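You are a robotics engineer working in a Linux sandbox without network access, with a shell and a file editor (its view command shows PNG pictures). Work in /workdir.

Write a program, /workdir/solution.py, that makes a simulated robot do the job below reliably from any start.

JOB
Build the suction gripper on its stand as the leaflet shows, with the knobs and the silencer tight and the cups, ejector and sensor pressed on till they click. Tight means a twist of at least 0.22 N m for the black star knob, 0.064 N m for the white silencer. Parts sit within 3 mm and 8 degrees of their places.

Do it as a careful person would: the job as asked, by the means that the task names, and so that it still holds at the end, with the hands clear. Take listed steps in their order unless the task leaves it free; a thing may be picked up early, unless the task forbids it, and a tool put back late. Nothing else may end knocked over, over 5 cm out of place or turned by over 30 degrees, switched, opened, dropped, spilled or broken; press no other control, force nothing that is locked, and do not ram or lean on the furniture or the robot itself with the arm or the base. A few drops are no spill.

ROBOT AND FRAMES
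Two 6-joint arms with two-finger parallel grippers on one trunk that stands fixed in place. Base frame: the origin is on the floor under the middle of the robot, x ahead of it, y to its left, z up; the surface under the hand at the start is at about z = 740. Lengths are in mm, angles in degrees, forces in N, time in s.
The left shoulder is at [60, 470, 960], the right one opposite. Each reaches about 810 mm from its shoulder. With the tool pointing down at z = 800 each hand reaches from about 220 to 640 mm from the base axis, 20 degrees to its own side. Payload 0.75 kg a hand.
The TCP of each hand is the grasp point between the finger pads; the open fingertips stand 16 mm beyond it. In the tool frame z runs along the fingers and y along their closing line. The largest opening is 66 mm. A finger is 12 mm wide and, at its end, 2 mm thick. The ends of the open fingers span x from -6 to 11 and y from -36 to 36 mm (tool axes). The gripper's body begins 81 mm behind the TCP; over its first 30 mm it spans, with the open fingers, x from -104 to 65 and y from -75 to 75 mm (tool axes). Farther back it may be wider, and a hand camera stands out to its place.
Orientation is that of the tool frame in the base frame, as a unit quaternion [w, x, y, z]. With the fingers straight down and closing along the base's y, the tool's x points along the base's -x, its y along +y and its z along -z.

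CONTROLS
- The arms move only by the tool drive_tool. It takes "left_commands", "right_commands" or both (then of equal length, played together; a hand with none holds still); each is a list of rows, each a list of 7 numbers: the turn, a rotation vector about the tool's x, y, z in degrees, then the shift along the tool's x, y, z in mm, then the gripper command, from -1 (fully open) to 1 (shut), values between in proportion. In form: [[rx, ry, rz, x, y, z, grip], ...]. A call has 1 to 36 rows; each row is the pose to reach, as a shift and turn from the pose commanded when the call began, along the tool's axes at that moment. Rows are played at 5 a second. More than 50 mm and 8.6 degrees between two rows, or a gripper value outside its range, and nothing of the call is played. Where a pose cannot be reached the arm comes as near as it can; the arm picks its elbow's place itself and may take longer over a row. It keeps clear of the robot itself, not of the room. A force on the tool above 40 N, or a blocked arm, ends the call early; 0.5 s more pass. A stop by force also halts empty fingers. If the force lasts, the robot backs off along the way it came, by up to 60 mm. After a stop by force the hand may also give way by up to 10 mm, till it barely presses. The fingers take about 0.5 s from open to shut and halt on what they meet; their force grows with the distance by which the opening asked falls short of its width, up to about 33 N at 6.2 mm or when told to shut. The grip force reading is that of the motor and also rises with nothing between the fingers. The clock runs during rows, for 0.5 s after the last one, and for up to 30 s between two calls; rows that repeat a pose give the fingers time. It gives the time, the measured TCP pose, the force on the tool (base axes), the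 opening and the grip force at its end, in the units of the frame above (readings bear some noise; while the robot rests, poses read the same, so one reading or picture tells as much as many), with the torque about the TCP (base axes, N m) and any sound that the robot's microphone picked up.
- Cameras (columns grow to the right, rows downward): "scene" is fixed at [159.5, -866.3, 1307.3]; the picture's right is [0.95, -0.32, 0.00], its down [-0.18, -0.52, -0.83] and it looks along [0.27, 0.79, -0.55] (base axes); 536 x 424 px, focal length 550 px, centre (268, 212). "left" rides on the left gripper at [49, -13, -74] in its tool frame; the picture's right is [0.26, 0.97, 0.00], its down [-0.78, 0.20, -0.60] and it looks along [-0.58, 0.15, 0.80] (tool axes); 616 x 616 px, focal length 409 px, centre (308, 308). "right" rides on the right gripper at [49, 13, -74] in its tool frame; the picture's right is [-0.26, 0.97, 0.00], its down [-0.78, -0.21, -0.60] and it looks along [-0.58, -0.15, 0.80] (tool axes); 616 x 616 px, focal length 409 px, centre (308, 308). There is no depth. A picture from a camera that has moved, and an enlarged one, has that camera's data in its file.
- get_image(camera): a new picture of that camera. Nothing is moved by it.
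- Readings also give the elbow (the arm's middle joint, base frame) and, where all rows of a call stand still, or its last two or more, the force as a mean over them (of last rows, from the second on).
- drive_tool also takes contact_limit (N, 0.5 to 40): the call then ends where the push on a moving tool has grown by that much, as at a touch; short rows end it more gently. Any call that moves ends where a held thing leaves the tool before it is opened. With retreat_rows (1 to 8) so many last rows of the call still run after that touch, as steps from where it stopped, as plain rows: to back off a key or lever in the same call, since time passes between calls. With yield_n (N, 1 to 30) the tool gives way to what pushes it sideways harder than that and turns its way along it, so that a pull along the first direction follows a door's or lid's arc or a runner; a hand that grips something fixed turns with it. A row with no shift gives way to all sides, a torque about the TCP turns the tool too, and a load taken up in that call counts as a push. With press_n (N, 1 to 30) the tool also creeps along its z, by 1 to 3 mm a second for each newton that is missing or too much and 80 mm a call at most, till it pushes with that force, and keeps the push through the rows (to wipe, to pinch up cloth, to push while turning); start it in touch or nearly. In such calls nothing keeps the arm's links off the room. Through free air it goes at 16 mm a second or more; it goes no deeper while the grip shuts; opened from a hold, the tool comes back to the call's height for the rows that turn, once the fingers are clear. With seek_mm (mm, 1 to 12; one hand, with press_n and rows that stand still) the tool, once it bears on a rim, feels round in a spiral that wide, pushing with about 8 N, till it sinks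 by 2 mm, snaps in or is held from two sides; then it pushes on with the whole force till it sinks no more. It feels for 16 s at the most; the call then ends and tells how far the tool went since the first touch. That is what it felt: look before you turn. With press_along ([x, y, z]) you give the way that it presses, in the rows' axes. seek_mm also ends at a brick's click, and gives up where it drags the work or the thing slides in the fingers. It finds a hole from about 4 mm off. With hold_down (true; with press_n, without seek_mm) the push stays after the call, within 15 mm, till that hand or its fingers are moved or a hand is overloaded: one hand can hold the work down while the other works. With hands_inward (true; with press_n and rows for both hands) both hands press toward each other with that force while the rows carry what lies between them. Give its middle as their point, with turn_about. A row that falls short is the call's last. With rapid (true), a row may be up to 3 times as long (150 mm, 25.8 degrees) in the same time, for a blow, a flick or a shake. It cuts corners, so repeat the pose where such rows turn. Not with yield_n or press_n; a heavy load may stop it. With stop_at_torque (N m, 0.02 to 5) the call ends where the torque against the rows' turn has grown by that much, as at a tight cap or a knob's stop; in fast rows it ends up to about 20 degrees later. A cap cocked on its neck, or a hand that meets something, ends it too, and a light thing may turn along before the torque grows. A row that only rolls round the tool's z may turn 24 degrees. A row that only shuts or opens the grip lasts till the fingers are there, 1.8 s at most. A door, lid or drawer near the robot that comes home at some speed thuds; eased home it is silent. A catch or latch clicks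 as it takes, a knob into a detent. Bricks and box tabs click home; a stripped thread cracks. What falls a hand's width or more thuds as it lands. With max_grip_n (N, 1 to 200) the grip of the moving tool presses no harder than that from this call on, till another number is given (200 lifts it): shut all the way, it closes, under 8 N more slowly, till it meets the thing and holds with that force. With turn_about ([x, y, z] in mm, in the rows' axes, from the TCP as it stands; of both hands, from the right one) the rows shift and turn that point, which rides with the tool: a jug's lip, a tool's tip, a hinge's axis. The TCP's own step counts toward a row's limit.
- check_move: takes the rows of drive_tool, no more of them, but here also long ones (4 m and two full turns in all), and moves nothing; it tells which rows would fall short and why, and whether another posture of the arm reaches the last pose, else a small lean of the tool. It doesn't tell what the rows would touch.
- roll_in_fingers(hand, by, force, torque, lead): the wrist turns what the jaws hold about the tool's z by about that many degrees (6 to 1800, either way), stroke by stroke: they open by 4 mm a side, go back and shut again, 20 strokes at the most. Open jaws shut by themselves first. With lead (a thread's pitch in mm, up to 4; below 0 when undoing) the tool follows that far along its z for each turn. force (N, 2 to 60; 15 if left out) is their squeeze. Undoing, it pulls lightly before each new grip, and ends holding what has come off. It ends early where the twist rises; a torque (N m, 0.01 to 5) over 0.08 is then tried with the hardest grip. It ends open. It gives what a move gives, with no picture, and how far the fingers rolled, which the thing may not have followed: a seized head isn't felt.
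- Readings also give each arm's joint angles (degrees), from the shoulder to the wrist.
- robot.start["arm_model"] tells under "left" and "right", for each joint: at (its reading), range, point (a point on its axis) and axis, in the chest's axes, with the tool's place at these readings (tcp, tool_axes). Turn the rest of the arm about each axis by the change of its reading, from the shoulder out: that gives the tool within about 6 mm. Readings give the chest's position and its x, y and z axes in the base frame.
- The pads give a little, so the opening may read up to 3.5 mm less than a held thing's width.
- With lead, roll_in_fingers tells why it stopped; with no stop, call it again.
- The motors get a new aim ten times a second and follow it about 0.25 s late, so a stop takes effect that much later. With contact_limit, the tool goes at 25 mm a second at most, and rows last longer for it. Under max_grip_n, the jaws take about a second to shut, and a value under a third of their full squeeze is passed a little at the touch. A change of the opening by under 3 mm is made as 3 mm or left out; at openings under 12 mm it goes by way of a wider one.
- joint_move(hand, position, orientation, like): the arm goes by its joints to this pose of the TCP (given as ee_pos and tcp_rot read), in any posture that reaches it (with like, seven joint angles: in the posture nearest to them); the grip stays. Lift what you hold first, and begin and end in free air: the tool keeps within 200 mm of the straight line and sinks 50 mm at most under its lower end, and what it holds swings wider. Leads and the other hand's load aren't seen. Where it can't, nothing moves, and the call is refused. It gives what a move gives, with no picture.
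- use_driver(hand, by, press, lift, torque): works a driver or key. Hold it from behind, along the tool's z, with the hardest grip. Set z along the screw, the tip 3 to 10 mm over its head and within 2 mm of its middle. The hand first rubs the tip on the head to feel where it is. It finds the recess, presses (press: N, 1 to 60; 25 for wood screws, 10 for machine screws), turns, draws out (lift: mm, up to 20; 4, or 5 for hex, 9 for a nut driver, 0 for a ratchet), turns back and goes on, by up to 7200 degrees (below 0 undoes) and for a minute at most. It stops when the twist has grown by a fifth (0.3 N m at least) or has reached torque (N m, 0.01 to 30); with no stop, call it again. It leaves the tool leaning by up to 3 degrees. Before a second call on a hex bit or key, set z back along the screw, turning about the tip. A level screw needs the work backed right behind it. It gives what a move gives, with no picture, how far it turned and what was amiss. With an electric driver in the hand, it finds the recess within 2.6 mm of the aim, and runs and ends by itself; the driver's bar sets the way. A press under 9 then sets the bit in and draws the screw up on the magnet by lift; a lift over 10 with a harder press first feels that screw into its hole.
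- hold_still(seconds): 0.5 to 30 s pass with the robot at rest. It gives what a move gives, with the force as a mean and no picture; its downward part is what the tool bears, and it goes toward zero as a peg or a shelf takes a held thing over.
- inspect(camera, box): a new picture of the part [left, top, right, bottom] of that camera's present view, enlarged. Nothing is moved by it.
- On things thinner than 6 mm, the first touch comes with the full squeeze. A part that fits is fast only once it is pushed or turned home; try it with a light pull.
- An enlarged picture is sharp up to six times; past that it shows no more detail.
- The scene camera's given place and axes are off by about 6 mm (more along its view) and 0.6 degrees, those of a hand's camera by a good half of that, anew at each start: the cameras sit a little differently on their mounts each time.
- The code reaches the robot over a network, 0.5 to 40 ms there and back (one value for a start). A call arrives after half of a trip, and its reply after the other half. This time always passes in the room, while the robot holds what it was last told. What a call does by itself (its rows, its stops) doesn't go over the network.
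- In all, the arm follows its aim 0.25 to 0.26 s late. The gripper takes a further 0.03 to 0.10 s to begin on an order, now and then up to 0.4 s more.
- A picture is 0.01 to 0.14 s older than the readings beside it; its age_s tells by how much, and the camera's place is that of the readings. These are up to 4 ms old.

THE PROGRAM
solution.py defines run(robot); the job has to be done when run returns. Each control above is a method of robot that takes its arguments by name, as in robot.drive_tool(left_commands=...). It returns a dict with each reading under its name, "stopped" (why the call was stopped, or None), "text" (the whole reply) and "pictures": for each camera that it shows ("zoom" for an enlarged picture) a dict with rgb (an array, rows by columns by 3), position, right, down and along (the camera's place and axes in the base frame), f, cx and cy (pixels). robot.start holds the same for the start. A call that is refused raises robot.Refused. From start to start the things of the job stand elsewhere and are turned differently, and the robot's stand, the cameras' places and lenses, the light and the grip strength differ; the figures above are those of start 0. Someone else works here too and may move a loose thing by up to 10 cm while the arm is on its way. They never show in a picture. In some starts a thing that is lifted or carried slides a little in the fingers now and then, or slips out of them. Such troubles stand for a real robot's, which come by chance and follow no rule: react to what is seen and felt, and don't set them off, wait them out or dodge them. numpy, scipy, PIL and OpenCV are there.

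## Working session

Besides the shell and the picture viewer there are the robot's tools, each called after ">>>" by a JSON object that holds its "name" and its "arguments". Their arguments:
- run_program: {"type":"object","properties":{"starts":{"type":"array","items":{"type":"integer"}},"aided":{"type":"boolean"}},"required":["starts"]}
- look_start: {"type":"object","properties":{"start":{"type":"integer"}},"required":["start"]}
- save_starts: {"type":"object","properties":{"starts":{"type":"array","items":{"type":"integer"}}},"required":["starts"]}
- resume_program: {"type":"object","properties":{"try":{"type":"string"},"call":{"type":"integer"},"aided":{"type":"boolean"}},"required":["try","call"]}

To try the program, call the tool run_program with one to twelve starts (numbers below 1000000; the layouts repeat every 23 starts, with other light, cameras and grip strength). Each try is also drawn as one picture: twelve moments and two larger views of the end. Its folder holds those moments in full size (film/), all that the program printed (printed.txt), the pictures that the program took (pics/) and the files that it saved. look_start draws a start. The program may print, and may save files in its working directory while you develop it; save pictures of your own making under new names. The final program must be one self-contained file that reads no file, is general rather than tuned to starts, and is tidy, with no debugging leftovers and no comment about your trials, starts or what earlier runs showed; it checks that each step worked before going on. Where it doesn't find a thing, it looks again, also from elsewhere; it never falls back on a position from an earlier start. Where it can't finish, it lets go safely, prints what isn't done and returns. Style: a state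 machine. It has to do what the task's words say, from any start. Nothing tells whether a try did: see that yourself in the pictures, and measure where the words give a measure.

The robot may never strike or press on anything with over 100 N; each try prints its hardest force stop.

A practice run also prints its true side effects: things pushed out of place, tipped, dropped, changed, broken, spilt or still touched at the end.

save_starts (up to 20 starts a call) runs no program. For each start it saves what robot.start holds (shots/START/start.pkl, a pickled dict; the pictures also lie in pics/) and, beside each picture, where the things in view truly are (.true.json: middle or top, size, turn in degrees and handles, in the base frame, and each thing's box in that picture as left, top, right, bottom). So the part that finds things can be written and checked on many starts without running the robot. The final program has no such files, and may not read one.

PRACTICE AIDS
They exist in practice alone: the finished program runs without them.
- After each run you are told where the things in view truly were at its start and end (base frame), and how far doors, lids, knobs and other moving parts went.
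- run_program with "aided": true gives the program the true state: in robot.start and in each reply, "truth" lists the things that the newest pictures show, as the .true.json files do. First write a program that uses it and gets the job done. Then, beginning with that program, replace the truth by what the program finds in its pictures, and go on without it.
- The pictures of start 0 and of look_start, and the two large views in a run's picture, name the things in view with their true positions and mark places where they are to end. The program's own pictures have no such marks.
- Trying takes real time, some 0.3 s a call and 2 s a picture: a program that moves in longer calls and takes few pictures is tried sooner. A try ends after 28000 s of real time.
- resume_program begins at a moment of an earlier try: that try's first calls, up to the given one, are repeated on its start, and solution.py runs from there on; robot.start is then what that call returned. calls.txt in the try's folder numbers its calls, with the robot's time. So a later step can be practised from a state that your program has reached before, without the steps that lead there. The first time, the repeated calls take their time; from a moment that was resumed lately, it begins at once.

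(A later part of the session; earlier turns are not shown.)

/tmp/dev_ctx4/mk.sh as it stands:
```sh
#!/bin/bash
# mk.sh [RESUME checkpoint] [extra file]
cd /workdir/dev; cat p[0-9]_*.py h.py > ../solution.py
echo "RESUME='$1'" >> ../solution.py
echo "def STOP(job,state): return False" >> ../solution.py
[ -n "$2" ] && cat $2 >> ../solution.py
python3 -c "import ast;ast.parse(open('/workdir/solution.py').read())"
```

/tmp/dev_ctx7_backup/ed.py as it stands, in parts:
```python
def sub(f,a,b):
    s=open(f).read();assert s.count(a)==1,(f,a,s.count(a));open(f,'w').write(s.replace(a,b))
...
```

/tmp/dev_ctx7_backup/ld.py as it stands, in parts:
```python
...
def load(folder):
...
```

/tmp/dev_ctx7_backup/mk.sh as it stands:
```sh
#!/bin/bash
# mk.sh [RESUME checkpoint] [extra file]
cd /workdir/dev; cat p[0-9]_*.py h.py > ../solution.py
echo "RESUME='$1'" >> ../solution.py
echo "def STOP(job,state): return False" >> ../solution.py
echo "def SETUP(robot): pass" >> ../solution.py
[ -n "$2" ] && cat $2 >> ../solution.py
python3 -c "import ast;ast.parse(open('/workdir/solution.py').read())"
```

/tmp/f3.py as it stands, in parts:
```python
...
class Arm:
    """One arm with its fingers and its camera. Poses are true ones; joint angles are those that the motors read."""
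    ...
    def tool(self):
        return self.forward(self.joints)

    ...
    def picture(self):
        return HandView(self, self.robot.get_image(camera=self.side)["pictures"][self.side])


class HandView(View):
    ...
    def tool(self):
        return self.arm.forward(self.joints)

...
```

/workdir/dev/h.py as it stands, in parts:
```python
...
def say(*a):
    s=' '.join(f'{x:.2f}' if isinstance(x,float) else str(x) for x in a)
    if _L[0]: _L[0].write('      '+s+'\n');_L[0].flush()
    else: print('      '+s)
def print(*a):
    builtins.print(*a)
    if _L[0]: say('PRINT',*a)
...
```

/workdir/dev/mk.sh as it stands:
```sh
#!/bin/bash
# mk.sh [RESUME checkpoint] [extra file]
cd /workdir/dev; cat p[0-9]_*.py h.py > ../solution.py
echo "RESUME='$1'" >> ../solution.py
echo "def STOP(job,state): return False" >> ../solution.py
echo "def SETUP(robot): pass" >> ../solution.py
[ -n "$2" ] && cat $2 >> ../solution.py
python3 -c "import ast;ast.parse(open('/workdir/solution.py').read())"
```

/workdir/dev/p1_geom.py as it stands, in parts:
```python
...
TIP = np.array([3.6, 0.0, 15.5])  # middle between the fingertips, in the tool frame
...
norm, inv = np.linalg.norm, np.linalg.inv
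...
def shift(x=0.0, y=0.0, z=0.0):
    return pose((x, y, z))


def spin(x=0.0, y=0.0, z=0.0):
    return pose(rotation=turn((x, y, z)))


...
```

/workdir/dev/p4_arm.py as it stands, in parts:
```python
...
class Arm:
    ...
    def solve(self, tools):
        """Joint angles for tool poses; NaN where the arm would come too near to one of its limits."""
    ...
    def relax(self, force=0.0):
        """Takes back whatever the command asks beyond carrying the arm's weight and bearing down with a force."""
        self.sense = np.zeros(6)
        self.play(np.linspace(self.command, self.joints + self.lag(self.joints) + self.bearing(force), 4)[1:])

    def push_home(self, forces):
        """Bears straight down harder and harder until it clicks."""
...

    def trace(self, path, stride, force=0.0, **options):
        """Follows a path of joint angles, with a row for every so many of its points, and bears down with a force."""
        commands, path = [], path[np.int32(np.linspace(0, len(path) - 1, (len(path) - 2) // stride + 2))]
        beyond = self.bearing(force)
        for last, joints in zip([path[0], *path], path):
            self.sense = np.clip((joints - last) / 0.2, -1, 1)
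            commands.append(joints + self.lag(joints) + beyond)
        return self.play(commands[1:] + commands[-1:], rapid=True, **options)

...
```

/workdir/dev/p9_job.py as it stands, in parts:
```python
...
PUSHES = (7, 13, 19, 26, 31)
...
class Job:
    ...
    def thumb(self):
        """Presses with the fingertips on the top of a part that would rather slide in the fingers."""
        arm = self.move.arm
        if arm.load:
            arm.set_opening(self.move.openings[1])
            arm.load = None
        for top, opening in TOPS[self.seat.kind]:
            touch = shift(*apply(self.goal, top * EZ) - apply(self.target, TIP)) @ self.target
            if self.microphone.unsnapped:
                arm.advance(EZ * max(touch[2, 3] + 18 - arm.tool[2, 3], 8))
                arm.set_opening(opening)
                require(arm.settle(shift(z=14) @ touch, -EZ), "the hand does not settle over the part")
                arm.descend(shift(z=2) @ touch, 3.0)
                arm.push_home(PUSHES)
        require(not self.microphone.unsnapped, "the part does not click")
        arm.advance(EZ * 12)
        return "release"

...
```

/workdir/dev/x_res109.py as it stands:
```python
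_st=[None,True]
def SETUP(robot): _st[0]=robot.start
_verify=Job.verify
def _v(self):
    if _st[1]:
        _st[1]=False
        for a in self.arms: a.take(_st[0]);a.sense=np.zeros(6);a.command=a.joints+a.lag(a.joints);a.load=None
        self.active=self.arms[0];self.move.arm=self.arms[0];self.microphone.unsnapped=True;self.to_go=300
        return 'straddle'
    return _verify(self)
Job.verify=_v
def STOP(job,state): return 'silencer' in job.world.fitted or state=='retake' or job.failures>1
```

```bash
cd /workdir && for r in 051_start21 051_start26 051_start62 054_start91 054_start92 054_start93 054_start94; do echo == $r; awk '/^straddle/{p=1} /^(retake|choose|look_round)/{p=0} p' runs/$r/log.txt | grep -v "sup \|drift\|base\|VERIFY" | grep -i "^[a-z]\|left_co=8\|right_c=8\|heard\|PRINT" | cut -c1-150 | head -22; done
```

```text
== 051_start21
straddle silencer @608
  612 1222s drive l left_co=8 p[351.7, 59.4, 875.0] F[1.24, -0.31, 3.2] M[0.08, 0.02, -0.12] w39.5 g0.1  
thumb silencer @612
  615 1228s drive l left_co=8 p[351.8, 58.7, 879.9] F[1.12, -0.63, 3.27] M[0.11, 0.02, -0.11] w0.0 g0.1  
  618 1233s drive l left_co=8 p[352.0, 57.5, 868.1] F[0.93, -0.87, 15.95] M[-0.05, -0.01, -0.02] w0.0 g0.5  
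  619 1235s drive l left_co=8 p[352.2, 57.5, 867.8] F[-2.58, 3.07, 20.77] M[0.16, 0.1, -0.05] w0.0 g0.3  
  620 1237s drive l left_co=8 p[352.2, 58.5, 867.1] F[-2.6, 4.28, 23.91] M[0.04, 0.15, -0.09] w0.0 g0.1  
  621 1239s drive l left_co=8 p[352.2, 58.5, 867.0] F[0.33, 0.48, 31.54] M[0.19, 0.16, -0.12] w0.0 g0.2  
  622 1241s drive l left_co=8 p[352.0, 58.3, 867.6] F[3.75, -4.8, 39.18] M[-0.01, -0.04, -0.04] w0.0 g0.1 stopped in row 7 (left hand): the force on t
  626 1247s drive l left_co=8 p[352.5, 57.5, 849.5] F[1.11, -0.83, 2.97] M[0.11, 0.02, -0.06] w40.0 g0.1  
  632 1259s drive l left_co=8 p[351.5, 59.6, 832.6] F[-0.09, 1.04, 8.86] M[-0.02, -0.07, -0.09] w39.5 g0.0  
  633 1261s drive l left_co=8 p[351.5, 59.7, 832.5] F[0.07, -0.07, 13.92] M[0.23, 0.02, -0.05] w39.8 g0.3  
  634 1263s drive l left_co=8 p[351.6, 59.6, 832.3] F[4.0, -5.64, 21.24] M[0.58, 0.2, -0.08] w40.0 g0.1  heard: snap
release silencer @636
verify silencer @639
== 051_start26
straddle silencer @538
thumb silencer @541
  547 1080s drive l left_co=8 p[394.5, 17.2, 868.2] F[-2.29, 3.42, 10.02] M[-0.02, -0.2, 0.01] w0.0 g25.2  
  548 1083s drive l left_co=8 p[392.2, 16.9, 867.6] F[-2.65, 3.72, 16.04] M[0.14, -0.04, -0.06] w0.0 g25.9  
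  549 1085s drive l left_co=8 p[392.0, 17.4, 867.5] F[-4.76, 6.79, 21.34] M[-0.05, -0.27, -0.05] w0.0 g25.7  
  550 1087s drive l left_co=8 p[391.9, 17.4, 867.5] F[-0.29, 1.52, 28.16] M[0.14, -0.36, -0.02] w0.0 g26.0  
  551 1089s drive l left_co=8 p[392.6, 17.3, 867.5] F[2.69, -1.54, 33.18] M[0.24, -0.35, -0.09] w0.0 g25.8  
  555 1095s drive l left_co=8 p[395.0, 19.0, 850.1] F[1.0, -0.31, 2.57] M[0.04, -0.05, -0.11] w40.0 g0.1  
  560 1106s drive l left_co=8 p[394.3, 19.2, 833.6] F[3.27, -3.98, 8.46] M[0.2, -0.01, -0.03] w40.2 g0.5  
  561 1108s drive l left_co=8 p[394.1, 19.3, 833.5] F[0.45, 0.5, 12.03] M[-0.02, -0.19, -0.02] w40.1 g0.3  
  562 1110s drive l left_co=8 p[393.0, 19.6, 832.9] F[0.64, -0.16, 17.47] M[0.08, -0.18, -0.04] w40.1 g0.8  
  563 1112s drive l left_co=8 p[394.3, 19.8, 832.5] F[1.01, 0.99, 21.51] M[0.27, -0.38, -0.15] w39.8 g0.1  heard: snap
release silencer @565
verify silencer @568
== 051_start62
straddle silencer @542
thumb silencer @545
  553 1090s drive l left_co=8 p[391.7, -0.9, 867.7] F[-3.62, 6.62, 10.06] M[-0.02, 0.01, -0.01] w0.0 g25.3  
  554 1092s drive l left_co=8 p[390.7, -2.0, 866.7] F[2.19, -3.56, 17.67] M[0.1, 0.15, 0.08] w0.0 g25.8  
  555 1094s drive l left_co=8 p[390.8, -1.0, 866.1] F[4.56, -5.78, 22.87] M[0.06, 0.13, 0.07] w0.0 g25.9  
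  556 1096s drive l left_co=8 p[390.4, -0.9, 865.8] F[0.72, 1.13, 28.45] M[-0.06, 0.16, 0.03] w0.0 g25.6  
  557 1098s drive l left_co=8 p[391.2, -0.8, 865.6] F[3.17, -1.35, 33.18] M[0.04, 0.3, -0.06] w0.0 g25.8  
  561 1104s drive l left_co=8 p[392.5, -2.0, 849.1] F[1.69, -1.14, 3.47] M[0.11, 0.05, -0.05] w40.0 g0.0  
  566 1114s drive l left_co=8 p[389.3, 0.5, 831.5] F[-2.53, 4.45, 7.65] M[0.06, 0.03, -0.1] w40.0 g0.4  
  567 1116s drive l left_co=8 p[390.5, 0.7, 831.2] F[4.19, -4.87, 16.02] M[0.16, 0.1, 0.0] w40.0 g0.1  
  568 1118s drive l left_co=8 p[390.5, 0.9, 831.1] F[0.82, 2.04, 18.37] M[0.16, -0.01, -0.11] w40.0 g0.0  
  569 1120s drive l left_co=8 p[390.8, 1.1, 830.9] F[1.51, 0.25, 26.85] M[0.3, 0.01, 0.02] w40.0 g0.1  heard: snap
release silencer @571
verify silencer @574
== 054_start91
straddle silencer @591
thumb silencer @594
  601 1187s drive l left_co=8 p[395.4, 8.1, 865.6] F[1.0, -0.16, 11.17] M[0.0, 0.04, -0.09] w0.0 g14.8  
  602 1189s drive l left_co=8 p[394.0, 8.0, 864.5] F[-1.56, 3.31, 15.97] M[-0.11, 0.07, 0.0] w0.0 g14.1  
  603 1191s drive l left_co=8 p[395.3, 8.1, 864.3] F[5.19, -5.98, 23.12] M[-0.02, 0.09, 0.0] w0.0 g14.9  
  604 1194s drive l left_co=8 p[394.4, 8.3, 864.3] F[-0.22, 2.69, 27.83] M[-0.26, 0.01, -0.05] w0.0 g14.7  
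  605 1196s drive l left_co=8 p[394.9, 8.5, 864.1] F[8.87, -10.9, 34.34] M[-0.13, 0.2, 0.08] w0.0 g15.0  
  609 1202s drive l left_co=8 p[395.7, 8.4, 847.9] F[0.33, 0.52, 2.69] M[0.1, 0.0, -0.12] w40.0 g0.0  
  611 1206s drive l left_co=8 p[393.2, 8.4, 830.1] F[-0.74, 1.5, 7.87] M[-0.03, 0.01, 0.04] w40.0 g0.2  
  612 1208s drive l left_co=8 p[393.6, 8.5, 830.0] F[0.97, -0.99, 13.63] M[0.16, 0.08, 0.02] w40.0 g0.4  
  613 1210s drive l left_co=8 p[393.6, 9.0, 829.6] F[6.6, -8.87, 19.48] M[0.33, 0.04, 0.06] w40.0 g0.0  
  614 1212s drive l left_co=8 p[393.8, 9.5, 829.5] F[5.57, -5.95, 25.97] M[0.37, 0.07, -0.02] w39.8 g0.0  heard: snap
release silencer @616
verify silencer @619
== 054_start92
straddle silencer @592
thumb silencer @596
  602 1213s drive l left_co=8 p[395.3, 2.3, 866.8] F[-2.29, 3.37, 11.52] M[-0.08, -0.15, 0.0] w0.0 g22.6  
  603 1215s drive l left_co=8 p[395.4, 2.4, 866.6] F[-3.65, 4.58, 16.12] M[-0.13, -0.04, -0.01] w0.0 g22.9  
  604 1217s drive l left_co=8 p[395.5, 2.4, 865.6] F[6.93, -9.43, 23.42] M[0.05, 0.13, 0.05] w0.0 g22.6  
  605 1219s drive l left_co=8 p[395.4, 2.6, 865.5] F[-4.04, 5.85, 26.52] M[-0.2, -0.12, 0.02] w0.0 g22.6  
  606 1221s drive l left_co=8 p[395.5, 2.6, 865.4] F[-5.59, 8.96, 30.28] M[-0.11, 0.02, -0.01] w0.0 g22.3  
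  610 1227s drive l left_co=8 p[395.0, 2.4, 848.1] F[1.58, -1.64, 3.25] M[0.09, 0.03, -0.13] w40.0 g0.1  
  616 1240s drive l left_co=8 p[394.1, 5.6, 829.1] F[-1.21, 1.98, 7.84] M[-0.07, 0.03, 0.01] w39.8 g0.0  
  617 1242s drive l left_co=8 p[394.2, 5.6, 829.0] F[-5.84, 8.12, 14.22] M[-0.38, -0.03, -0.01] w39.9 g0.1  
  618 1244s drive l left_co=8 p[394.3, 5.5, 829.0] F[-3.6, 5.08, 19.21] M[-0.22, -0.12, 0.04] w39.9 g0.1  heard: snap
release silencer @620
verify silencer @623
== 054_start93
straddle silencer @1083
  1087 2078s drive l left_co=8 p[452.3, 59.6, 877.5] F[-0.62, 0.88, 2.96] M[0.05, 0.04, -0.12] w40.5 g0.1  
thumb silencer @1088
  1095 2094s drive l left_co=8 p[455.1, 58.6, 870.1] F[-6.65, 6.81, 11.42] M[-0.09, -0.03, -0.04] w0.0 g23.1  
  1096 2097s drive l left_co=8 p[455.2, 58.7, 870.0] F[-2.61, 2.85, 17.86] M[-0.01, 0.07, -0.03] w0.0 g22.7  
  1097 2099s drive l left_co=8 p[455.6, 58.9, 869.5] F[1.0, -1.53, 23.32] M[-0.04, 0.06, -0.02] w0.0 g23.2  
  1098 2101s drive l left_co=8 p[455.6, 59.0, 868.9] F[3.42, -3.73, 31.62] M[0.19, 0.23, 0.01] w0.0 g23.6  
  1099 2103s drive l left_co=8 p[455.6, 59.1, 868.8] F[-1.32, 0.77, 34.61] M[0.17, 0.2, -0.02] w0.0 g23.6  
  1103 2109s drive l left_co=8 p[455.3, 59.1, 849.2] F[0.47, 0.15, 2.99] M[0.11, 0.04, -0.09] w40.1 g0.1  
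  1105 2113s drive l left_co=8 p[453.9, 59.3, 832.7] F[-1.99, 2.27, 7.62] M[-0.1, -0.02, 0.03] w40.1 g0.6  
  1106 2115s drive l left_co=8 p[454.0, 59.3, 832.6] F[5.93, -5.69, 14.44] M[0.05, 0.12, 0.01] w40.1 g0.1  
  1107 2117s drive l left_co=8 p[454.0, 59.4, 832.6] F[-0.81, 0.24, 18.16] M[-0.13, -0.13, 0.0] w40.1 g0.4  
  1108 2119s drive l left_co=8 p[453.8, 58.9, 832.6] F[5.43, -5.52, 25.72] M[0.13, 0.12, 0.01] w40.1 g0.4  heard: snap
release silencer @1110
verify silencer @1113
== 054_start94
straddle silencer @600
thumb silencer @605
  614 1300s drive l left_co=8 p[394.9, -0.2, 871.1] F[-3.81, 5.56, 11.17] M[-0.12, -0.01, 0.03] w0.0 g21.5  
  615 1302s drive l left_co=8 p[394.8, -0.0, 870.9] F[-3.06, 3.84, 16.61] M[-0.07, -0.03, 0.0] w0.0 g21.9  
  616 1304s drive l left_co=8 p[394.2, 0.6, 870.5] F[-3.19, 4.56, 21.39] M[-0.07, -0.01, -0.02] w0.0 g21.5  
  617 1306s drive l left_co=8 p[394.8, 0.1, 869.6] F[3.02, -4.32, 28.41] M[0.11, 0.19, 0.03] w0.0 g21.9  
  618 1308s drive l left_co=8 p[394.8, 0.0, 869.5] F[4.76, -6.98, 33.53] M[0.12, 0.17, 0.05] w0.0 g21.8  
  622 1314s drive l left_co=8 p[395.0, 0.3, 851.7] F[0.95, -0.31, 3.07] M[0.13, -0.02, -0.07] w40.1 g0.1  
  625 1321s drive l left_co=8 p[393.1, 4.1, 833.2] F[-5.62, 9.6, 6.62] M[-0.15, -0.01, -0.08] w39.9 g0.2  
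  626 1323s drive l left_co=8 p[393.1, 4.0, 833.1] F[-2.69, 3.68, 13.19] M[-0.22, -0.07, 0.16] w39.7 g0.1  
  627 1325s drive l left_co=8 p[393.0, 3.9, 833.0] F[-0.27, 0.54, 18.95] M[-0.15, -0.05, 0.14] w39.7 g0.0  
  628 1327s drive l left_co=8 p[392.4, 3.3, 833.1] F[3.09, -4.83, 26.06] M[-0.13, 0.13, 0.05] w39.7 g0.0  heard: snap
release silencer @630
verify silencer @633
straddle silencer @666
  669 1394s drive l left_co=8 p[393.3, 2.8, 872.6] F[-0.01, 1.2, 2.53] M[0.07, 0.01, -0.16] w39.7 g0.1  
thumb silencer @670
  677 1412s drive l left_co=8 p[395.1, 2.1, 868.9] F[1.3, -2.04, 11.77] M[0.19, 0.03, 0.03] w0.0 g0.5  
  678 1414s drive l left_co=8 p[395.2, 2.1, 868.8] F[-0.06, 0.47, 16.85] M[0.09, 0.17, -0.04] w0.0 g0.1  
  679 1417s drive l left_co=8 p[395.6, 2.7, 868.3] F[1.31, -1.57, 22.5] M[0.07, 0.19, -0.02] w0.0 g0.0  
  680 1419s drive l left_co=8 p[395.5, 2.4, 867.6] F[-2.11, 3.39, 26.02] M[-0.01, 0.06, 0.02] w0.0 g0.1  
  681 1421s drive l left_co=8 p[395.4, 2.4, 867.5] F[-6.58, 8.38, 28.66] M[-0.15, -0.1, 0.04] w0.0 g0.2  
```

```bash
cd /workdir && python3 -c "
from PIL import Image
a=Image.open('runs/064_start109/pics/686_left.png');print(a.size)
b=Image.open('runs/064_start109/film/11_1307s.png');print(b.size)
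m=Image.new('RGB',(616+b.size[0],max(616,b.size[1])));m.paste(a,(0,0));m.paste(b,(616,0));m.save('m.png')"
```

```text
(616, 616)
(640, 400)
```

View /workdir/m.png

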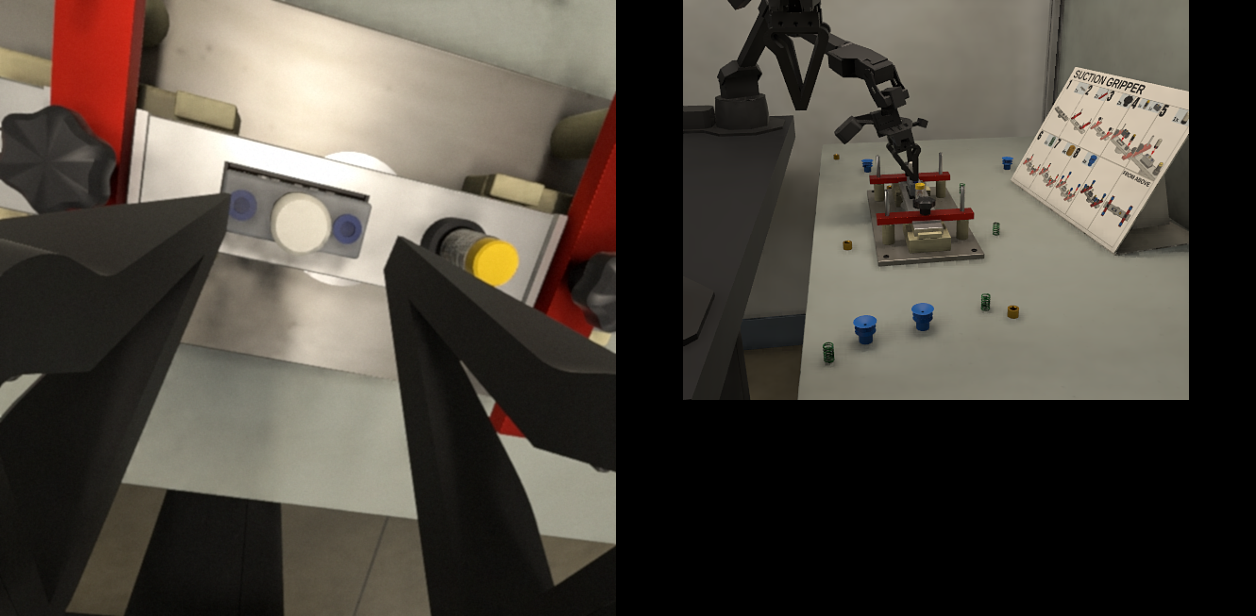

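```bash
cd /workdir/dev && cat > x_tr.py <<'EOF'
def truth(job,tag):
    job.move.arm.picture()
    t=_LAST.get('truth') or []
    t=t if isinstance(t,list) else t.get('things',t)
    for each in t:
        s=str(each)
        if 'ejector' in s[:60] or 'silencer' in s[:60]: say('TRUTH',tag,s[:260])
    a=job.move.arm
    say('tool z axis',a.tool[:3,2]*100,'tip in goal',(inv(job.goal)@a.tool@shift(*TIP))[:3,3])
_ph=Arm.push_home
_J=[None]
def _push(self,forces):
    truth(_J[0],'before push')
    _ph(self,forces)
    truth(_J[0],'after push')
Arm.push_home=_push
_sd=Job.straddle
def _s(self):
    _J[0]=self;truth(self,'start');return _sd(self)
Job.straddle=_s
EOF
cat x_res109.py x_tr.py > x_e.py; echo 'TOPS["silencer"]=[(3,40)]
def STOP(job,state): return state in ("release","retake") or job.failures>0' >> x_e.py; ./mk.sh /workdir/runs/063_start109/ck_837_verify.pkl x_e.py
```

```text
(no output)
```

>>> {"name": "resume_program", "arguments": {"try": "062_start109", "call": 628, "aided": true}}

```text
start 109: the program ran to its end; ended at 1239 s after 18 calls; force stops 0; side effects: sg ejector is still touched; picture: runs/065_start109/film.png
truly, at the start (base frame, mm): green spring middle [587.0, -103.0, 751.0], turned 141.0 degrees; red cross arm middle [412.0, 228.0, 769.0], turned -99.0 degrees; red cross arm middle [654.0, -219.0, 769.0], turned -15.0 degrees; green spring middle [573.0, 132.0, 751.0], turned 23.0 degrees; green spring middle [501.0, -354.0, 751.0], turned 59.0 degrees; brass collar middle [629.0, 75.0, 746.0], turned -79.0 degrees; brass collar middle [413.0, 169.0, 746.0], turned -31.0 degrees; brass collar middle [312.0, -120.0, 746.0], turned 26.0 degrees; green spring middle [284.0, -437.0, 751.0], turned -102.0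 degrees; brass collar middle [535.0, -377.0, 746.0], turned -94.0 degrees; blue suction cup middle [371.0, 331.0, 754.0], turned 67.0 degrees; blue suction cup middle [726.0, 295.0, 754.0], turned 139.0 degrees; black star knob middle [577.0, 242.0, 753.0], turned -104.0 degrees; blue suction cup middle [407.0, -385.0, 754.0], turned -39.0 degrees; blue suction cup middle [330.0, -403.0, 754.0], turned 49.0 degrees; grey vacuum ejector middle [567.0, 395.0, 751.0], turned -36.0 degrees
truly, at the end (base frame, mm): green spring middle [587.0, -103.0, 751.0], turned 141.0 degrees; red cross arm middle [449.0, 91.0, 819.0], turned -90.0 degrees; red cross arm middle [449.0, -130.0, 819.0], turned 90.0 degrees; green spring middle [501.0, -354.0, 751.0], turned 59.0 degrees; brass collar middle [293.0, 458.0, 746.0], turned 131.0 degrees; brass collar middle [312.0, -120.0, 746.0], turned 26.0 degrees; green spring middle [284.0, -437.0, 751.0], turned -102.0 degrees; brass collar middle [535.0, -377.0, 746.0], turned -94.0 degrees; blue suction cup middle [371.0, 331.0, 754.0], turned 67.0 degrees; blue suction cup middle [726.0, 295.0, 754.0], turned 139.0 degrees; black star knob middle [449.0, 91.0, 815.0], turned -156.0 degrees; blue suction cup middle [407.0, -385.0, 754.0], turned -39.0 degrees; blue suction cup middle [330.0, -403.0, 754.0], turned 49.0 degrees; grey vacuum ejector middle [449.0, 9.0, 809.0], turned -89.0 degrees; black star knob middle [449.0, -129.0, 815.0], turned 22.0 degrees; white silencer middle [448.0, 10.0, 836.0], turned -80.0 degrees
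silencer, thumb: the part does not click
thumb 855 6 cpu 1 MB 131
```

```bash
cd /workdir && cut -c1-330 runs/065_start109/log.txt; grep -A0 "TRUTH" -m3 runs/054_start91/log.txt | cut -c1-300; python3 - <<'EOF'
import pickle
rec,_=pickle.load(open('/workdir/runs/065_start109/rec.pkl','rb'))
for n,k,r in rec:
    if r.get('truth'):
        print(n,str(r['truth'])[:900]);break
EOF
```

```text
verify silencer @837
straddle silencer @837
  838 pic l
      TRUTH start {'name': 'grey vacuum ejector', 'centre': [449.0, 9.0, 809.0], 'size': [56.0, 22.0, 35.0], 'yaw': -90.0, 'tilt': 0, 'foot_top_z': [791.0, 826.0]}
      TRUTH start {'name': 'white silencer', 'centre': [449.0, 9.0, 835.0], 'size': [18.0, 18.0, 34.0], 'yaw': -81.0, 'tilt': 0, 'foot_top_z': [818.0, 852.0]}
      tool z axis [ 34.6  -0.2 -93.8] tip in goal [-0.3  1.5 51.8]
  839 1215s drive l left_co=6 p[439.3, 4.3, 884.4] F[-7.59, 12.5, -1.24] M[-0.09, 0.0, -0.09] w40.4 g0.1  
  840 pic l
      stand sup 0.56 n 191 err 0.53 sd [0.22, 0.17, 0.05, 0.22, 0.14, 0.5]
      drift [-0.1  0.   0.3  1.4  0.4  0.6]
      base sup 0.94 n 47 err 0.41 sd [0.3, 0.3, 0.35, 0.16, 0.14, 0.37]
      base [-0.   0.   0.3 -0.3  0.9  0. ]
  841 1218s drive l left_co=9 p[437.3, 1.6, 874.2] F[1.92, -2.24, 3.55] M[0.07, 0.1, -0.02] w40.4 g0.1  
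  842 1220s drive l left_co=10 p[440.2, 5.5, 871.2] F[2.79, -2.38, 3.06] M[0.08, 0.15, -0.05] w40.4 g0.0  
thumb silencer @842
  843 1221s drive l left_co=4 p[439.4, 5.7, 879.6] F[0.28, 0.0, -5.15] M[-0.09, -0.08, 0.04] w40.4 g0.1  
  844 1222s drive l left_co=2 p[439.4, 5.5, 880.0] F[-0.14, 0.18, -4.91] M[-0.08, -0.1, 0.04] w40.4 g0.1  
  845 1224s drive l left_co=9 p[438.7, 5.9, 842.9] F[-0.77, 1.71, 2.51] M[0.08, -0.01, 0.03] w40.4 g0.1  
  846 1226s drive l left_co=6 p[438.7, 5.1, 833.9] F[1.84, -2.53, 3.41] M[0.08, 0.11, 0.02] w40.4 g0.1  
  847 1227s drive l left_co=3 p[438.5, 5.1, 832.4] F[1.89, -2.11, 3.31] M[0.05, 0.09, 0.0] w40.4 g0.0  
  848 pic l
      TRUTH before push {'name': 'grey vacuum ejector', 'centre': [449.0, 9.0, 809.0], 'size': [56.0, 22.0, 35.0], 'yaw': -90.0, 'tilt': 0, 'foot_top_z': [791.0, 826.0]}
      TRUTH before push {'name': 'white silencer', 'centre': [449.0, 9.0, 835.0], 'size': [18.0, 18.0, 34.0], 'yaw': -81.0, 'tilt': 0, 'foot_top_z': [818.0, 852.0]}
      tool z axis [ 34.3   0.7 -93.9] tip in goal [-0.1  0.5  5.3]
  849 1230s drive l left_co=8 p[438.7, 6.0, 830.0] F[5.59, -6.21, 10.84] M[0.22, -0.08, -0.11] w40.4 g0.5  
  850 1232s drive l left_co=8 p[437.4, 6.5, 829.6] F[-0.86, 5.34, 15.56] M[0.16, -0.23, -0.14] w40.4 g0.0  
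  851 1234s drive l left_co=8 p[437.8, 7.3, 829.6] F[5.35, -2.5, 22.34] M[0.45, -0.22, -0.11] w40.2 g0.0  
  852 1236s drive l left_co=8 p[437.3, 7.2, 829.6] F[9.3, -5.48, 29.84] M[0.76, -0.22, -0.28] w40.0 g0.1  
  853 1238s drive l left_co=8 p[436.1, 7.4, 829.7] F[13.32, -10.53, 35.37] M[0.97, -0.3, -0.2] w40.0 g0.0  
  854 1239s drive l left_co=3 p[436.9, 7.4, 831.2] F[2.3, -4.0, 1.0] M[0.1, 0.07, 0.12] w40.5 g0.8  
  855 pic l
      TRUTH after push {'name': 'grey vacuum ejector', 'centre': [449.0, 9.0, 809.0], 'size': [56.0, 22.0, 35.0], 'yaw': -89.0, 'tilt': 3, 'foot_top_z': [791.0, 828.0]}
      TRUTH after push {'name': 'white silencer', 'centre': [448.0, 10.0, 836.0], 'size': [18.0, 18.0, 34.0], 'yaw': -80.0, 'tilt': 3, 'foot_top_z': [818.0, 853.0]}
      tool z axis [ 26.9  -2.8 -96.3] tip in goal [1.5 3.4 3.7]
      PRINT silencer, thumb: the part does not click
recover silencer @855
      PRINT thumb 855 6 cpu 1 MB 131
838 [{'name': 'green spring', 'centre': [587.0, -103.0, 751.0], 'size': [13.0, 13.0, 22.0], 'yaw': 141.0, 'tilt': 0, 'foot_top_z': [740.0, 762.0]}, {'name': 'red cross arm', 'centre': [449.0, 91.0, 819.0], 'size': [26.0, 170.0, 58.0], 'yaw': -90.0, 'tilt': 0, 'foot_top_z': [790.0, 848.0]}, {'name': 'red cross arm', 'centre': [449.0, -130.0, 819.0], 'size': [26.0, 170.0, 58.0], 'yaw': 90.0, 'tilt': 0, 'foot_top_z': [790.0, 848.0]}, {'name': 'green spring', 'centre': [501.0, -354.0, 751.0], 'size': [13.0, 13.0, 22.0], 'yaw': 59.0, 'tilt': 0, 'foot_top_z': [740.0, 762.0]}, {'name': 'brass collar', 'centre': [293.0, 458.0, 746.0], 'size': [16.0, 16.0, 12.0], 'yaw': 131.0, 'tilt': 0, 'foot_top_z': [740.0, 752.0]}, {'name': 'brass collar', 'centre': [312.0, -120.0, 746.0], 'size': [16.0, 16.0, 12.0], 'yaw': 26.0, 'tilt': 0, 'foot_top_z': [740.0, 752.0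]}, {'name': 'green spring', 'centre': [284.0, 
```

```bash
cd /workdir/dev && cp p4_arm.py p4_arm.v3 && cp p9_job.py p9_job.v3 && python3 - <<'EOF'
from ed import *
sub('p4_arm.py','''    def trace(self, path, stride, force=0.0, **options):''','''    def rock_home(self, force):
        """Bears down and rolls the hand to either side until it clicks; on the way, both fingertips bear alike."""
        pivot, last = self.tool @ shift(*TIP), 0
        for angle in (0, 3, 6, 0, -3, -6, 0):
            path = self.solve(np.array([pivot @ spin(x=each) @ shift(*-TIP) for each in np.linspace(last, angle, 8)]))
            if not self.microphone.unsnapped or np.isnan(path).any() or not self.trace(path, 1, force):
                break
            last = angle
        self.relax()

    def trace(self, path, stride, force=0.0, **options):''')
sub('p9_job.py','''                arm.push_home(PUSHES)
''','''                arm.push_home(PUSHES)
                if opening and self.microphone.unsnapped:
                    arm.rock_home(PUSHES[3])
''')
EOF
cat x_res109.py x_tr.py > x_e.py; echo 'TOPS["silencer"]=[(3,40)]
def STOP(job,state): return state in ("release","retake") or job.failures>0' >> x_e.py; ./mk.sh /workdir/runs/063_start109/ck_837_verify.pkl x_e.py
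```

```text
(no output)
```

>>> {"name": "resume_program", "arguments": {"try": "062_start109", "call": 628, "aided": true}}

```text
start 109: the program ran to its end; ended at 1254 s after 25 calls; force stops 0; side effects: sg ejector is still touched; picture: runs/066_start109/film.png
truly, at the start (base frame, mm): green spring middle [587.0, -103.0, 751.0], turned 141.0 degrees; red cross arm middle [412.0, 228.0, 769.0], turned -99.0 degrees; red cross arm middle [654.0, -219.0, 769.0], turned -15.0 degrees; green spring middle [573.0, 132.0, 751.0], turned 23.0 degrees; green spring middle [501.0, -354.0, 751.0], turned 59.0 degrees; brass collar middle [629.0, 75.0, 746.0], turned -79.0 degrees; brass collar middle [413.0, 169.0, 746.0], turned -31.0 degrees; brass collar middle [312.0, -120.0, 746.0], turned 26.0 degrees; green spring middle [284.0, -437.0, 751.0], turned -102.0 degrees; brass collar middle [535.0, -377.0, 746.0], turned -94.0 degrees; blue suction cup middle [371.0, 331.0, 754.0], turned 67.0 degrees; blue suction cup middle [726.0, 295.0, 754.0], turned 139.0 degrees; black star knob middle [577.0, 242.0, 753.0], turned -104.0 degrees; blue suction cup middle [407.0, -385.0, 754.0], turned -39.0 degrees; blue suction cup middle [330.0, -403.0, 754.0], turned 49.0 degrees; grey vacuum ejector middle [567.0, 395.0, 751.0], turned -36.0 degrees
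truly, at the end (base frame, mm): green spring middle [587.0, -103.0, 751.0], turned 141.0 degrees; red cross arm middle [449.0, 91.0, 819.0], turned -90.0 degrees; red cross arm middle [449.0, -130.0, 819.0], turned 90.0 degrees; green spring middle [501.0, -354.0, 751.0], turned 59.0 degrees; brass collar middle [293.0, 458.0, 746.0], turned 131.0 degrees; brass collar middle [312.0, -120.0, 746.0], turned 26.0 degrees; green spring middle [284.0, -437.0, 751.0], turned -102.0 degrees; brass collar middle [535.0, -377.0, 746.0], turned -94.0 degrees; blue suction cup middle [371.0, 331.0, 754.0], turned 67.0 degrees; blue suction cup middle [726.0, 295.0, 754.0], turned 139.0 degrees; black star knob middle [449.0, 91.0, 815.0], turned -156.0 degrees; blue suction cup middle [407.0, -385.0, 754.0], turned -39.0 degrees; blue suction cup middle [330.0, -403.0, 754.0], turned 49.0 degrees; grey vacuum ejector middle [448.0, 9.0, 810.0], turned -90.0 degrees; black star knob middle [449.0, -129.0, 815.0], turned 22.0 degrees; white silencer middle [447.0, 11.0, 836.0], turned -81.0 degrees
silencer, thumb: the part does not click
thumb 862 6 cpu 1 MB 131
```

```bash
cd /workdir && tail -n +14 runs/066_start109/log.txt | cut -c1-230
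```

```text
  842 1220s drive l left_co=10 p[439.9, 5.4, 871.4] F[2.71, -2.27, 3.12] M[0.08, 0.15, -0.05] w40.4 g0.0  
thumb silencer @842
  843 1221s drive l left_co=4 p[439.2, 5.2, 878.6] F[-0.1, 0.33, -5.33] M[-0.09, -0.08, 0.04] w40.4 g0.1  
  844 1222s drive l left_co=2 p[439.3, 5.1, 879.0] F[-0.27, 0.2, -5.14] M[-0.08, -0.1, 0.04] w40.4 g0.1  
  845 1224s drive l left_co=9 p[439.2, 5.5, 844.7] F[1.66, -2.24, 3.22] M[0.08, -0.02, 0.05] w40.4 g0.1  
  846 1226s drive l left_co=7 p[438.9, 5.5, 831.6] F[1.85, -2.52, 3.4] M[0.08, 0.11, 0.02] w40.4 g0.1  
  847 pic l
      TRUTH before push {'name': 'grey vacuum ejector', 'centre': [449.0, 9.0, 809.0], 'size': [56.0, 22.0, 35.0], 'yaw': -90.0, 'tilt': 0, 'foot_top_z': [791.0, 826.0]}
      TRUTH before push {'name': 'white silencer', 'centre': [449.0, 9.0, 835.0], 'size': [18.0, 18.0, 34.0], 'yaw': -81.0, 'tilt': 0, 'foot_top_z': [818.0, 852.0]}
      tool z axis [ 34.1   1.  -94. ] tip in goal [0.4 0.1 4.5]
  848 1228s drive l left_co=8 p[439.0, 6.0, 830.2] F[5.46, -6.34, 11.7] M[0.27, -0.05, -0.11] w40.4 g0.0  
  849 1231s drive l left_co=8 p[437.9, 6.7, 829.6] F[7.65, -7.31, 16.78] M[0.44, -0.1, -0.04] w40.4 g0.0  
  850 1233s drive l left_co=8 p[438.4, 7.2, 829.7] F[3.23, 0.73, 22.31] M[0.45, -0.26, -0.1] w40.2 g0.1  
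  851 1235s drive l left_co=8 p[437.8, 7.6, 829.6] F[4.19, 2.8, 28.37] M[0.42, -0.42, -0.22] w39.8 g0.0  
  852 1237s drive l left_co=8 p[437.4, 7.7, 829.7] F[7.07, -0.55, 35.29] M[0.68, -0.43, -0.23] w39.9 g0.0  
  853 1238s drive l left_co=3 p[438.9, 8.0, 831.2] F[5.3, -8.5, 1.9] M[0.14, 0.09, 0.02] w40.4 g0.7  
  854 pic l
      TRUTH after push {'name': 'grey vacuum ejector', 'centre': [448.0, 9.0, 810.0], 'size': [56.0, 22.0, 35.0], 'yaw': -90.0, 'tilt': 3, 'foot_top_z': [790.0, 829.0]}
      TRUTH after push {'name': 'white silencer', 'centre': [447.0, 10.0, 836.0], 'size': [18.0, 18.0, 34.0], 'yaw': -81.0, 'tilt': 3, 'foot_top_z': [818.0, 854.0]}
      tool z axis [ 26.3  -3.6 -96.4] tip in goal [2.  1.5 3.7]
  855 1240s drive l left_co=8 p[436.9, 9.8, 830.9] F[2.36, 2.02, 21.39] M[0.2, -0.38, -0.15] w40.0 g0.1  
  856 1242s drive l left_co=8 p[436.6, 7.6, 829.3] F[-3.1, 8.3, 22.3] M[-0.04, -0.16, -0.16] w40.0 g0.2  
  857 1245s drive l left_co=8 p[437.4, 6.8, 828.7] F[-4.0, 12.4, 23.1] M[-0.77, -0.09, 0.0] w40.6 g1.3  
  858 1247s drive l left_co=8 p[435.6, 9.8, 830.4] F[8.1, -7.5, 20.5] M[0.53, -0.07, 0.05] w40.2 g0.0  
  859 1249s drive l left_co=8 p[434.0, 11.7, 831.1] F[7.8, -9.4, 21.5] M[0.51, -0.06, 0.08] w40.2 g0.1  
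  860 1251s drive l left_co=8 p[433.8, 13.2, 832.3] F[5.8, -5.8, 24.0] M[0.61, 0.0, 0.1] w40.2 g0.1  
  861 1253s drive l left_co=8 p[433.4, 9.4, 829.6] F[-4.0, 8.2, 23.8] M[-0.02, -0.15, -0.24] w39.8 g0.1  
  862 1254s drive l left_co=3 p[434.6, 8.9, 830.5] F[2.7, -2.8, 0.3] M[0.08, -0.09, -0.03] w40.4 g0.4  
      PRINT silencer, thumb: the part does not click
recover silencer @862
      PRINT thumb 862 6 cpu 1 MB 131
```

```bash
cd /workdir && awk '/^press ejector/{p=1} /^release/{p=0} p' runs/063_start109/log.txt | cut -c1-170; grep -h -B0 "heard: snap" runs/05[14]*/log.txt | wc -l; for r in runs/051*/log.txt; do awk '/^press ejector/{p=1} /^release/{p=0} p' $r | grep snap | cut -c1-150; done; cd dev; grep -n "^TIP\|def finger_tips" -A6 p1_geom.py | head -40; sed -i 's/arm.rock_home(PUSHES\[3\])/arm.rock_home(34)/' p9_job.py; ./mk.sh /workdir/runs/063_start109/ck_837_verify.pkl x_e.py
```

```text
press ejector @584
  585 1081s drive l left_co=8 p[450.9, 10.9, 810.0] F[-0.81, 0.15, 13.19] M[0.02, 0.06, 0.02] w21.0 g32.9  
  586 1083s drive l left_co=8 p[450.8, 10.9, 810.1] F[1.48, -2.54, 18.78] M[-0.04, 0.22, 0.04] w21.0 g32.9  
  587 1085s drive l left_co=8 p[450.6, 11.2, 809.0] F[-7.42, 6.89, 21.35] M[-0.52, 0.18, 0.27] w21.0 g33.6  heard: snap
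  588 1086s drive l left_co=3 p[450.1, 10.7, 809.2] F[-5.8, 6.3, -2.1] M[-0.07, -0.21, 0.07] w21.0 g32.7  
213
  512 1011s drive l left_co=8 p[348.1, 56.0, 832.2] F[-2.18, 2.01, 23.78] M[-0.02, -0.25, 0.02] w12.0 g0.1  heard: snap
  444 870s drive l left_co=3 p[402.0, 14.9, 816.6] F[5.4, -7.6, -1.5] M[0.22, 0.06, 0.11] w21.0 g33.3  heard: snap
  508 1020s drive l left_co=8 p[450.4, 9.8, 810.0] F[2.67, -4.59, 23.14] M[-0.17, 0.37, 0.02] w21.1 g32.8  heard: snap
  446 862s drive l left_co=8 p[401.5, 14.7, 816.5] F[5.42, -7.93, 22.67] M[0.03, 0.16, -0.02] w21.1 g33.0  heard: snap
  457 932s drive l left_co=8 p[349.7, 157.3, 813.3] F[0.64, -0.84, 23.38] M[0.35, 0.23, -0.01] w21.0 g33.1  heard: snap
  458 910s drive l left_co=8 p[401.8, 110.3, 812.3] F[0.57, 0.48, 22.27] M[0.12, 0.29, 0.02] w21.1 g33.0  heard: snap
  487 965s drive l left_co=8 p[400.6, 4.1, 830.8] F[-1.23, 0.84, 19.55] M[-0.13, -0.01, 0.02] w12.0 g0.1  heard: snap
  485 941s drive l left_co=8 p[349.5, 54.5, 832.1] F[2.87, -2.85, 24.65] M[0.15, 0.02, -0.07] w11.8 g0.1  heard: snap
  463 900s drive l left_co=8 p[397.7, -2.3, 812.9] F[-1.16, 1.04, 20.07] M[-0.15, 0.37, 0.06] w21.1 g32.5  heard: snap
  495 976s drive l left_co=8 p[450.5, 10.5, 809.2] F[7.62, -10.16, 22.57] M[-0.18, 0.44, 0.08] w20.9 g32.9  heard: snap
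  460 896s drive l left_co=8 p[400.8, 6.1, 816.8] F[-4.35, 3.71, 19.91] M[-0.33, -0.15, 0.07] w20.9 g32.8  heard: snap
  523 1014s drive l left_co=8 p[400.8, 301.7, 813.0] F[3.76, -1.48, 21.98] M[0.06, 0.29, 0.05] w21.0 g33.0  heard: snap
19:TIP = np.array([3.6, 0.0, 15.5])  # middle between the fingertips, in the tool frame
20-EX, EY, EZ = np.eye(3)
21-norm, inv = np.linalg.norm, np.linalg.inv
22-
23-
24-# ---------------------------------------------------------------- poses
25-
--
137:def finger_tips(width, material="unknown"):
138-    """The tapered ends of both fingers in the tool frame."""
139-    tip = [(x, y, TIP[2]) for x in (-1.3, 8.5) for y in (0.1, 1.7)]
140-    root = [(x, y, -40.0) for x in (-21.7, 19.3) for y in (5.7, 26.3)]
141-    return [Solid(material, [(x, side * (width / 2 + y), z) for x, y, z in tip + root]) for side in (1, -1)]
142-
143-
```

>>> {"name": "resume_program", "arguments": {"try": "062_start109", "call": 628, "aided": true}}

```text
start 109: the program ran to its end; ended at 1254 s after 25 calls; force stops 0; side effects: sg ejector is still touched; picture: runs/067_start109/film.png
truly, at the start (base frame, mm): green spring middle [587.0, -103.0, 751.0], turned 141.0 degrees; red cross arm middle [412.0, 228.0, 769.0], turned -99.0 degrees; red cross arm middle [654.0, -219.0, 769.0], turned -15.0 degrees; green spring middle [573.0, 132.0, 751.0], turned 23.0 degrees; green spring middle [501.0, -354.0, 751.0], turned 59.0 degrees; brass collar middle [629.0, 75.0, 746.0], turned -79.0 degrees; brass collar middle [413.0, 169.0, 746.0], turned -31.0 degrees; brass collar middle [312.0, -120.0, 746.0], turned 26.0 degrees; green spring middle [284.0, -437.0, 751.0], turned -102.0 degrees; brass collar middle [535.0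, -377.0, 746.0], turned -94.0 degrees; blue suction cup middle [371.0, 331.0, 754.0], turned 67.0 degrees; blue suction cup middle [726.0, 295.0, 754.0], turned 139.0 degrees; black star knob middle [577.0, 242.0, 753.0], turned -104.0 degrees; blue suction cup middle [407.0, -385.0, 754.0], turned -39.0 degrees; blue suction cup middle [330.0, -403.0, 754.0], turned 49.0 degrees; grey vacuum ejector middle [567.0, 395.0, 751.0], turned -36.0 degrees
truly, at the end (base frame, mm): green spring middle [587.0, -103.0, 751.0], turned 141.0 degrees; red cross arm middle [449.0, 91.0, 819.0], turned -90.0 degrees; red cross arm middle [449.0, -130.0, 819.0], turned 90.0 degrees; green spring middle [501.0, -354.0, 751.0], turned 59.0 degrees; brass collar middle [293.0, 458.0, 746.0], turned 131.0 degrees; brass collar middle [312.0, -120.0, 746.0], turned 26.0 degrees; green spring middle [284.0, -437.0, 751.0], turned -102.0 degrees; brass collar middle [535.0, -377.0, 746.0], turned -94.0 degrees; blue suction cup middle [371.0, 331.0, 754.0], turned 67.0 degrees; blue suction cup middle [726.0, 295.0, 754.0], turned 139.0 degrees; black star knob middle [449.0, 91.0, 815.0], turned -156.0 degrees; blue suction cup middle [407.0, -385.0, 754.0], turned -39.0 degrees; blue suction cup middle [330.0, -403.0, 754.0], turned 49.0 degrees; grey vacuum ejector middle [448.0, 10.0, 810.0], turned -89.0 degrees; black star knob middle [449.0, -129.0, 815.0], turned 22.0 degrees; white silencer middle [447.0, 11.0, 836.0], turned -80.0 degrees
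silencer, thumb: the part does not click
thumb 862 6 cpu 1 MB 130
```

```bash
cd /workdir && tail -n +19 runs/067_start109/log.txt | cut -c1-230
```

```text
  846 1226s drive l left_co=7 p[438.7, 5.1, 832.1] F[1.6, -2.51, 3.31] M[0.07, 0.1, -0.01] w40.4 g0.0  
  847 pic l
      TRUTH before push {'name': 'grey vacuum ejector', 'centre': [449.0, 9.0, 809.0], 'size': [56.0, 22.0, 35.0], 'yaw': -90.0, 'tilt': 0, 'foot_top_z': [791.0, 826.0]}
      TRUTH before push {'name': 'white silencer', 'centre': [449.0, 9.0, 835.0], 'size': [18.0, 18.0, 34.0], 'yaw': -81.0, 'tilt': 0, 'foot_top_z': [818.0, 852.0]}
      tool z axis [ 34.5   0.6 -93.9] tip in goal [-0.1  0.2  5. ]
  848 1228s drive l left_co=8 p[438.8, 5.5, 830.0] F[5.91, -7.38, 11.69] M[0.33, -0.04, -0.06] w40.4 g0.3  
  849 1231s drive l left_co=8 p[437.7, 6.4, 829.5] F[-0.47, 5.1, 14.93] M[0.12, -0.25, -0.21] w40.2 g0.1  
  850 1233s drive l left_co=8 p[438.2, 6.9, 829.5] F[5.95, -3.05, 21.86] M[0.63, -0.17, -0.11] w40.0 g0.1  
  851 1235s drive l left_co=8 p[437.8, 6.9, 829.8] F[3.88, 2.84, 29.13] M[0.48, -0.41, -0.21] w39.8 g0.0  
  852 1237s drive l left_co=8 p[437.3, 7.2, 829.9] F[10.55, -5.16, 35.41] M[0.7, -0.42, -0.24] w40.0 g0.1  
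  853 1238s drive l left_co=3 p[438.5, 8.3, 831.2] F[-2.6, 4.0, -1.1] M[-0.07, -0.14, 0.02] w40.4 g0.0  
  854 pic l
      TRUTH after push {'name': 'grey vacuum ejector', 'centre': [448.0, 10.0, 810.0], 'size': [56.0, 22.0, 35.0], 'yaw': -89.0, 'tilt': 5, 'foot_top_z': [790.0, 830.0]}
      TRUTH after push {'name': 'white silencer', 'centre': [446.0, 11.0, 837.0], 'size': [18.0, 18.0, 34.0], 'yaw': -80.0, 'tilt': 5, 'foot_top_z': [818.0, 855.0]}
      tool z axis [ 26.1  -3.6 -96.5] tip in goal [2.3 1.9 3.7]
  855 1240s drive l left_co=8 p[437.2, 10.4, 830.8] F[8.15, -4.15, 29.07] M[0.49, -0.44, -0.33] w39.8 g0.1  
  856 1242s drive l left_co=8 p[437.1, 7.6, 829.2] F[3.8, 0.3, 27.6] M[-0.05, -0.19, -0.28] w39.8 g0.1  
  857 1244s drive l left_co=8 p[437.2, 7.3, 828.4] F[-3.6, 14.1, 27.5] M[-0.89, -0.31, -0.02] w40.9 g2.1  
  858 1246s drive l left_co=8 p[435.6, 9.6, 829.9] F[13.3, -13.4, 27.6] M[0.69, -0.12, 0.04] w39.9 g0.0  
  859 1248s drive l left_co=8 p[433.8, 12.1, 831.0] F[10.1, -12.5, 30.0] M[0.67, -0.15, 0.06] w39.8 g0.1  
  860 1251s drive l left_co=8 p[433.4, 13.8, 832.0] F[10.0, -11.3, 28.4] M[0.54, 0.02, 0.04] w39.8 g0.1  
  861 1253s drive l left_co=8 p[433.1, 10.5, 829.4] F[-4.8, 9.4, 27.3] M[-0.27, -0.33, -0.01] w39.3 g0.0  
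  862 1254s drive l left_co=3 p[432.8, 10.5, 829.9] F[-2.7, 3.8, -0.2] M[-0.01, -0.09, 0.04] w40.4 g0.0  
      PRINT silencer, thumb: the part does not click
recover silencer @862
      PRINT thumb 862 6 cpu 1 MB 130
```

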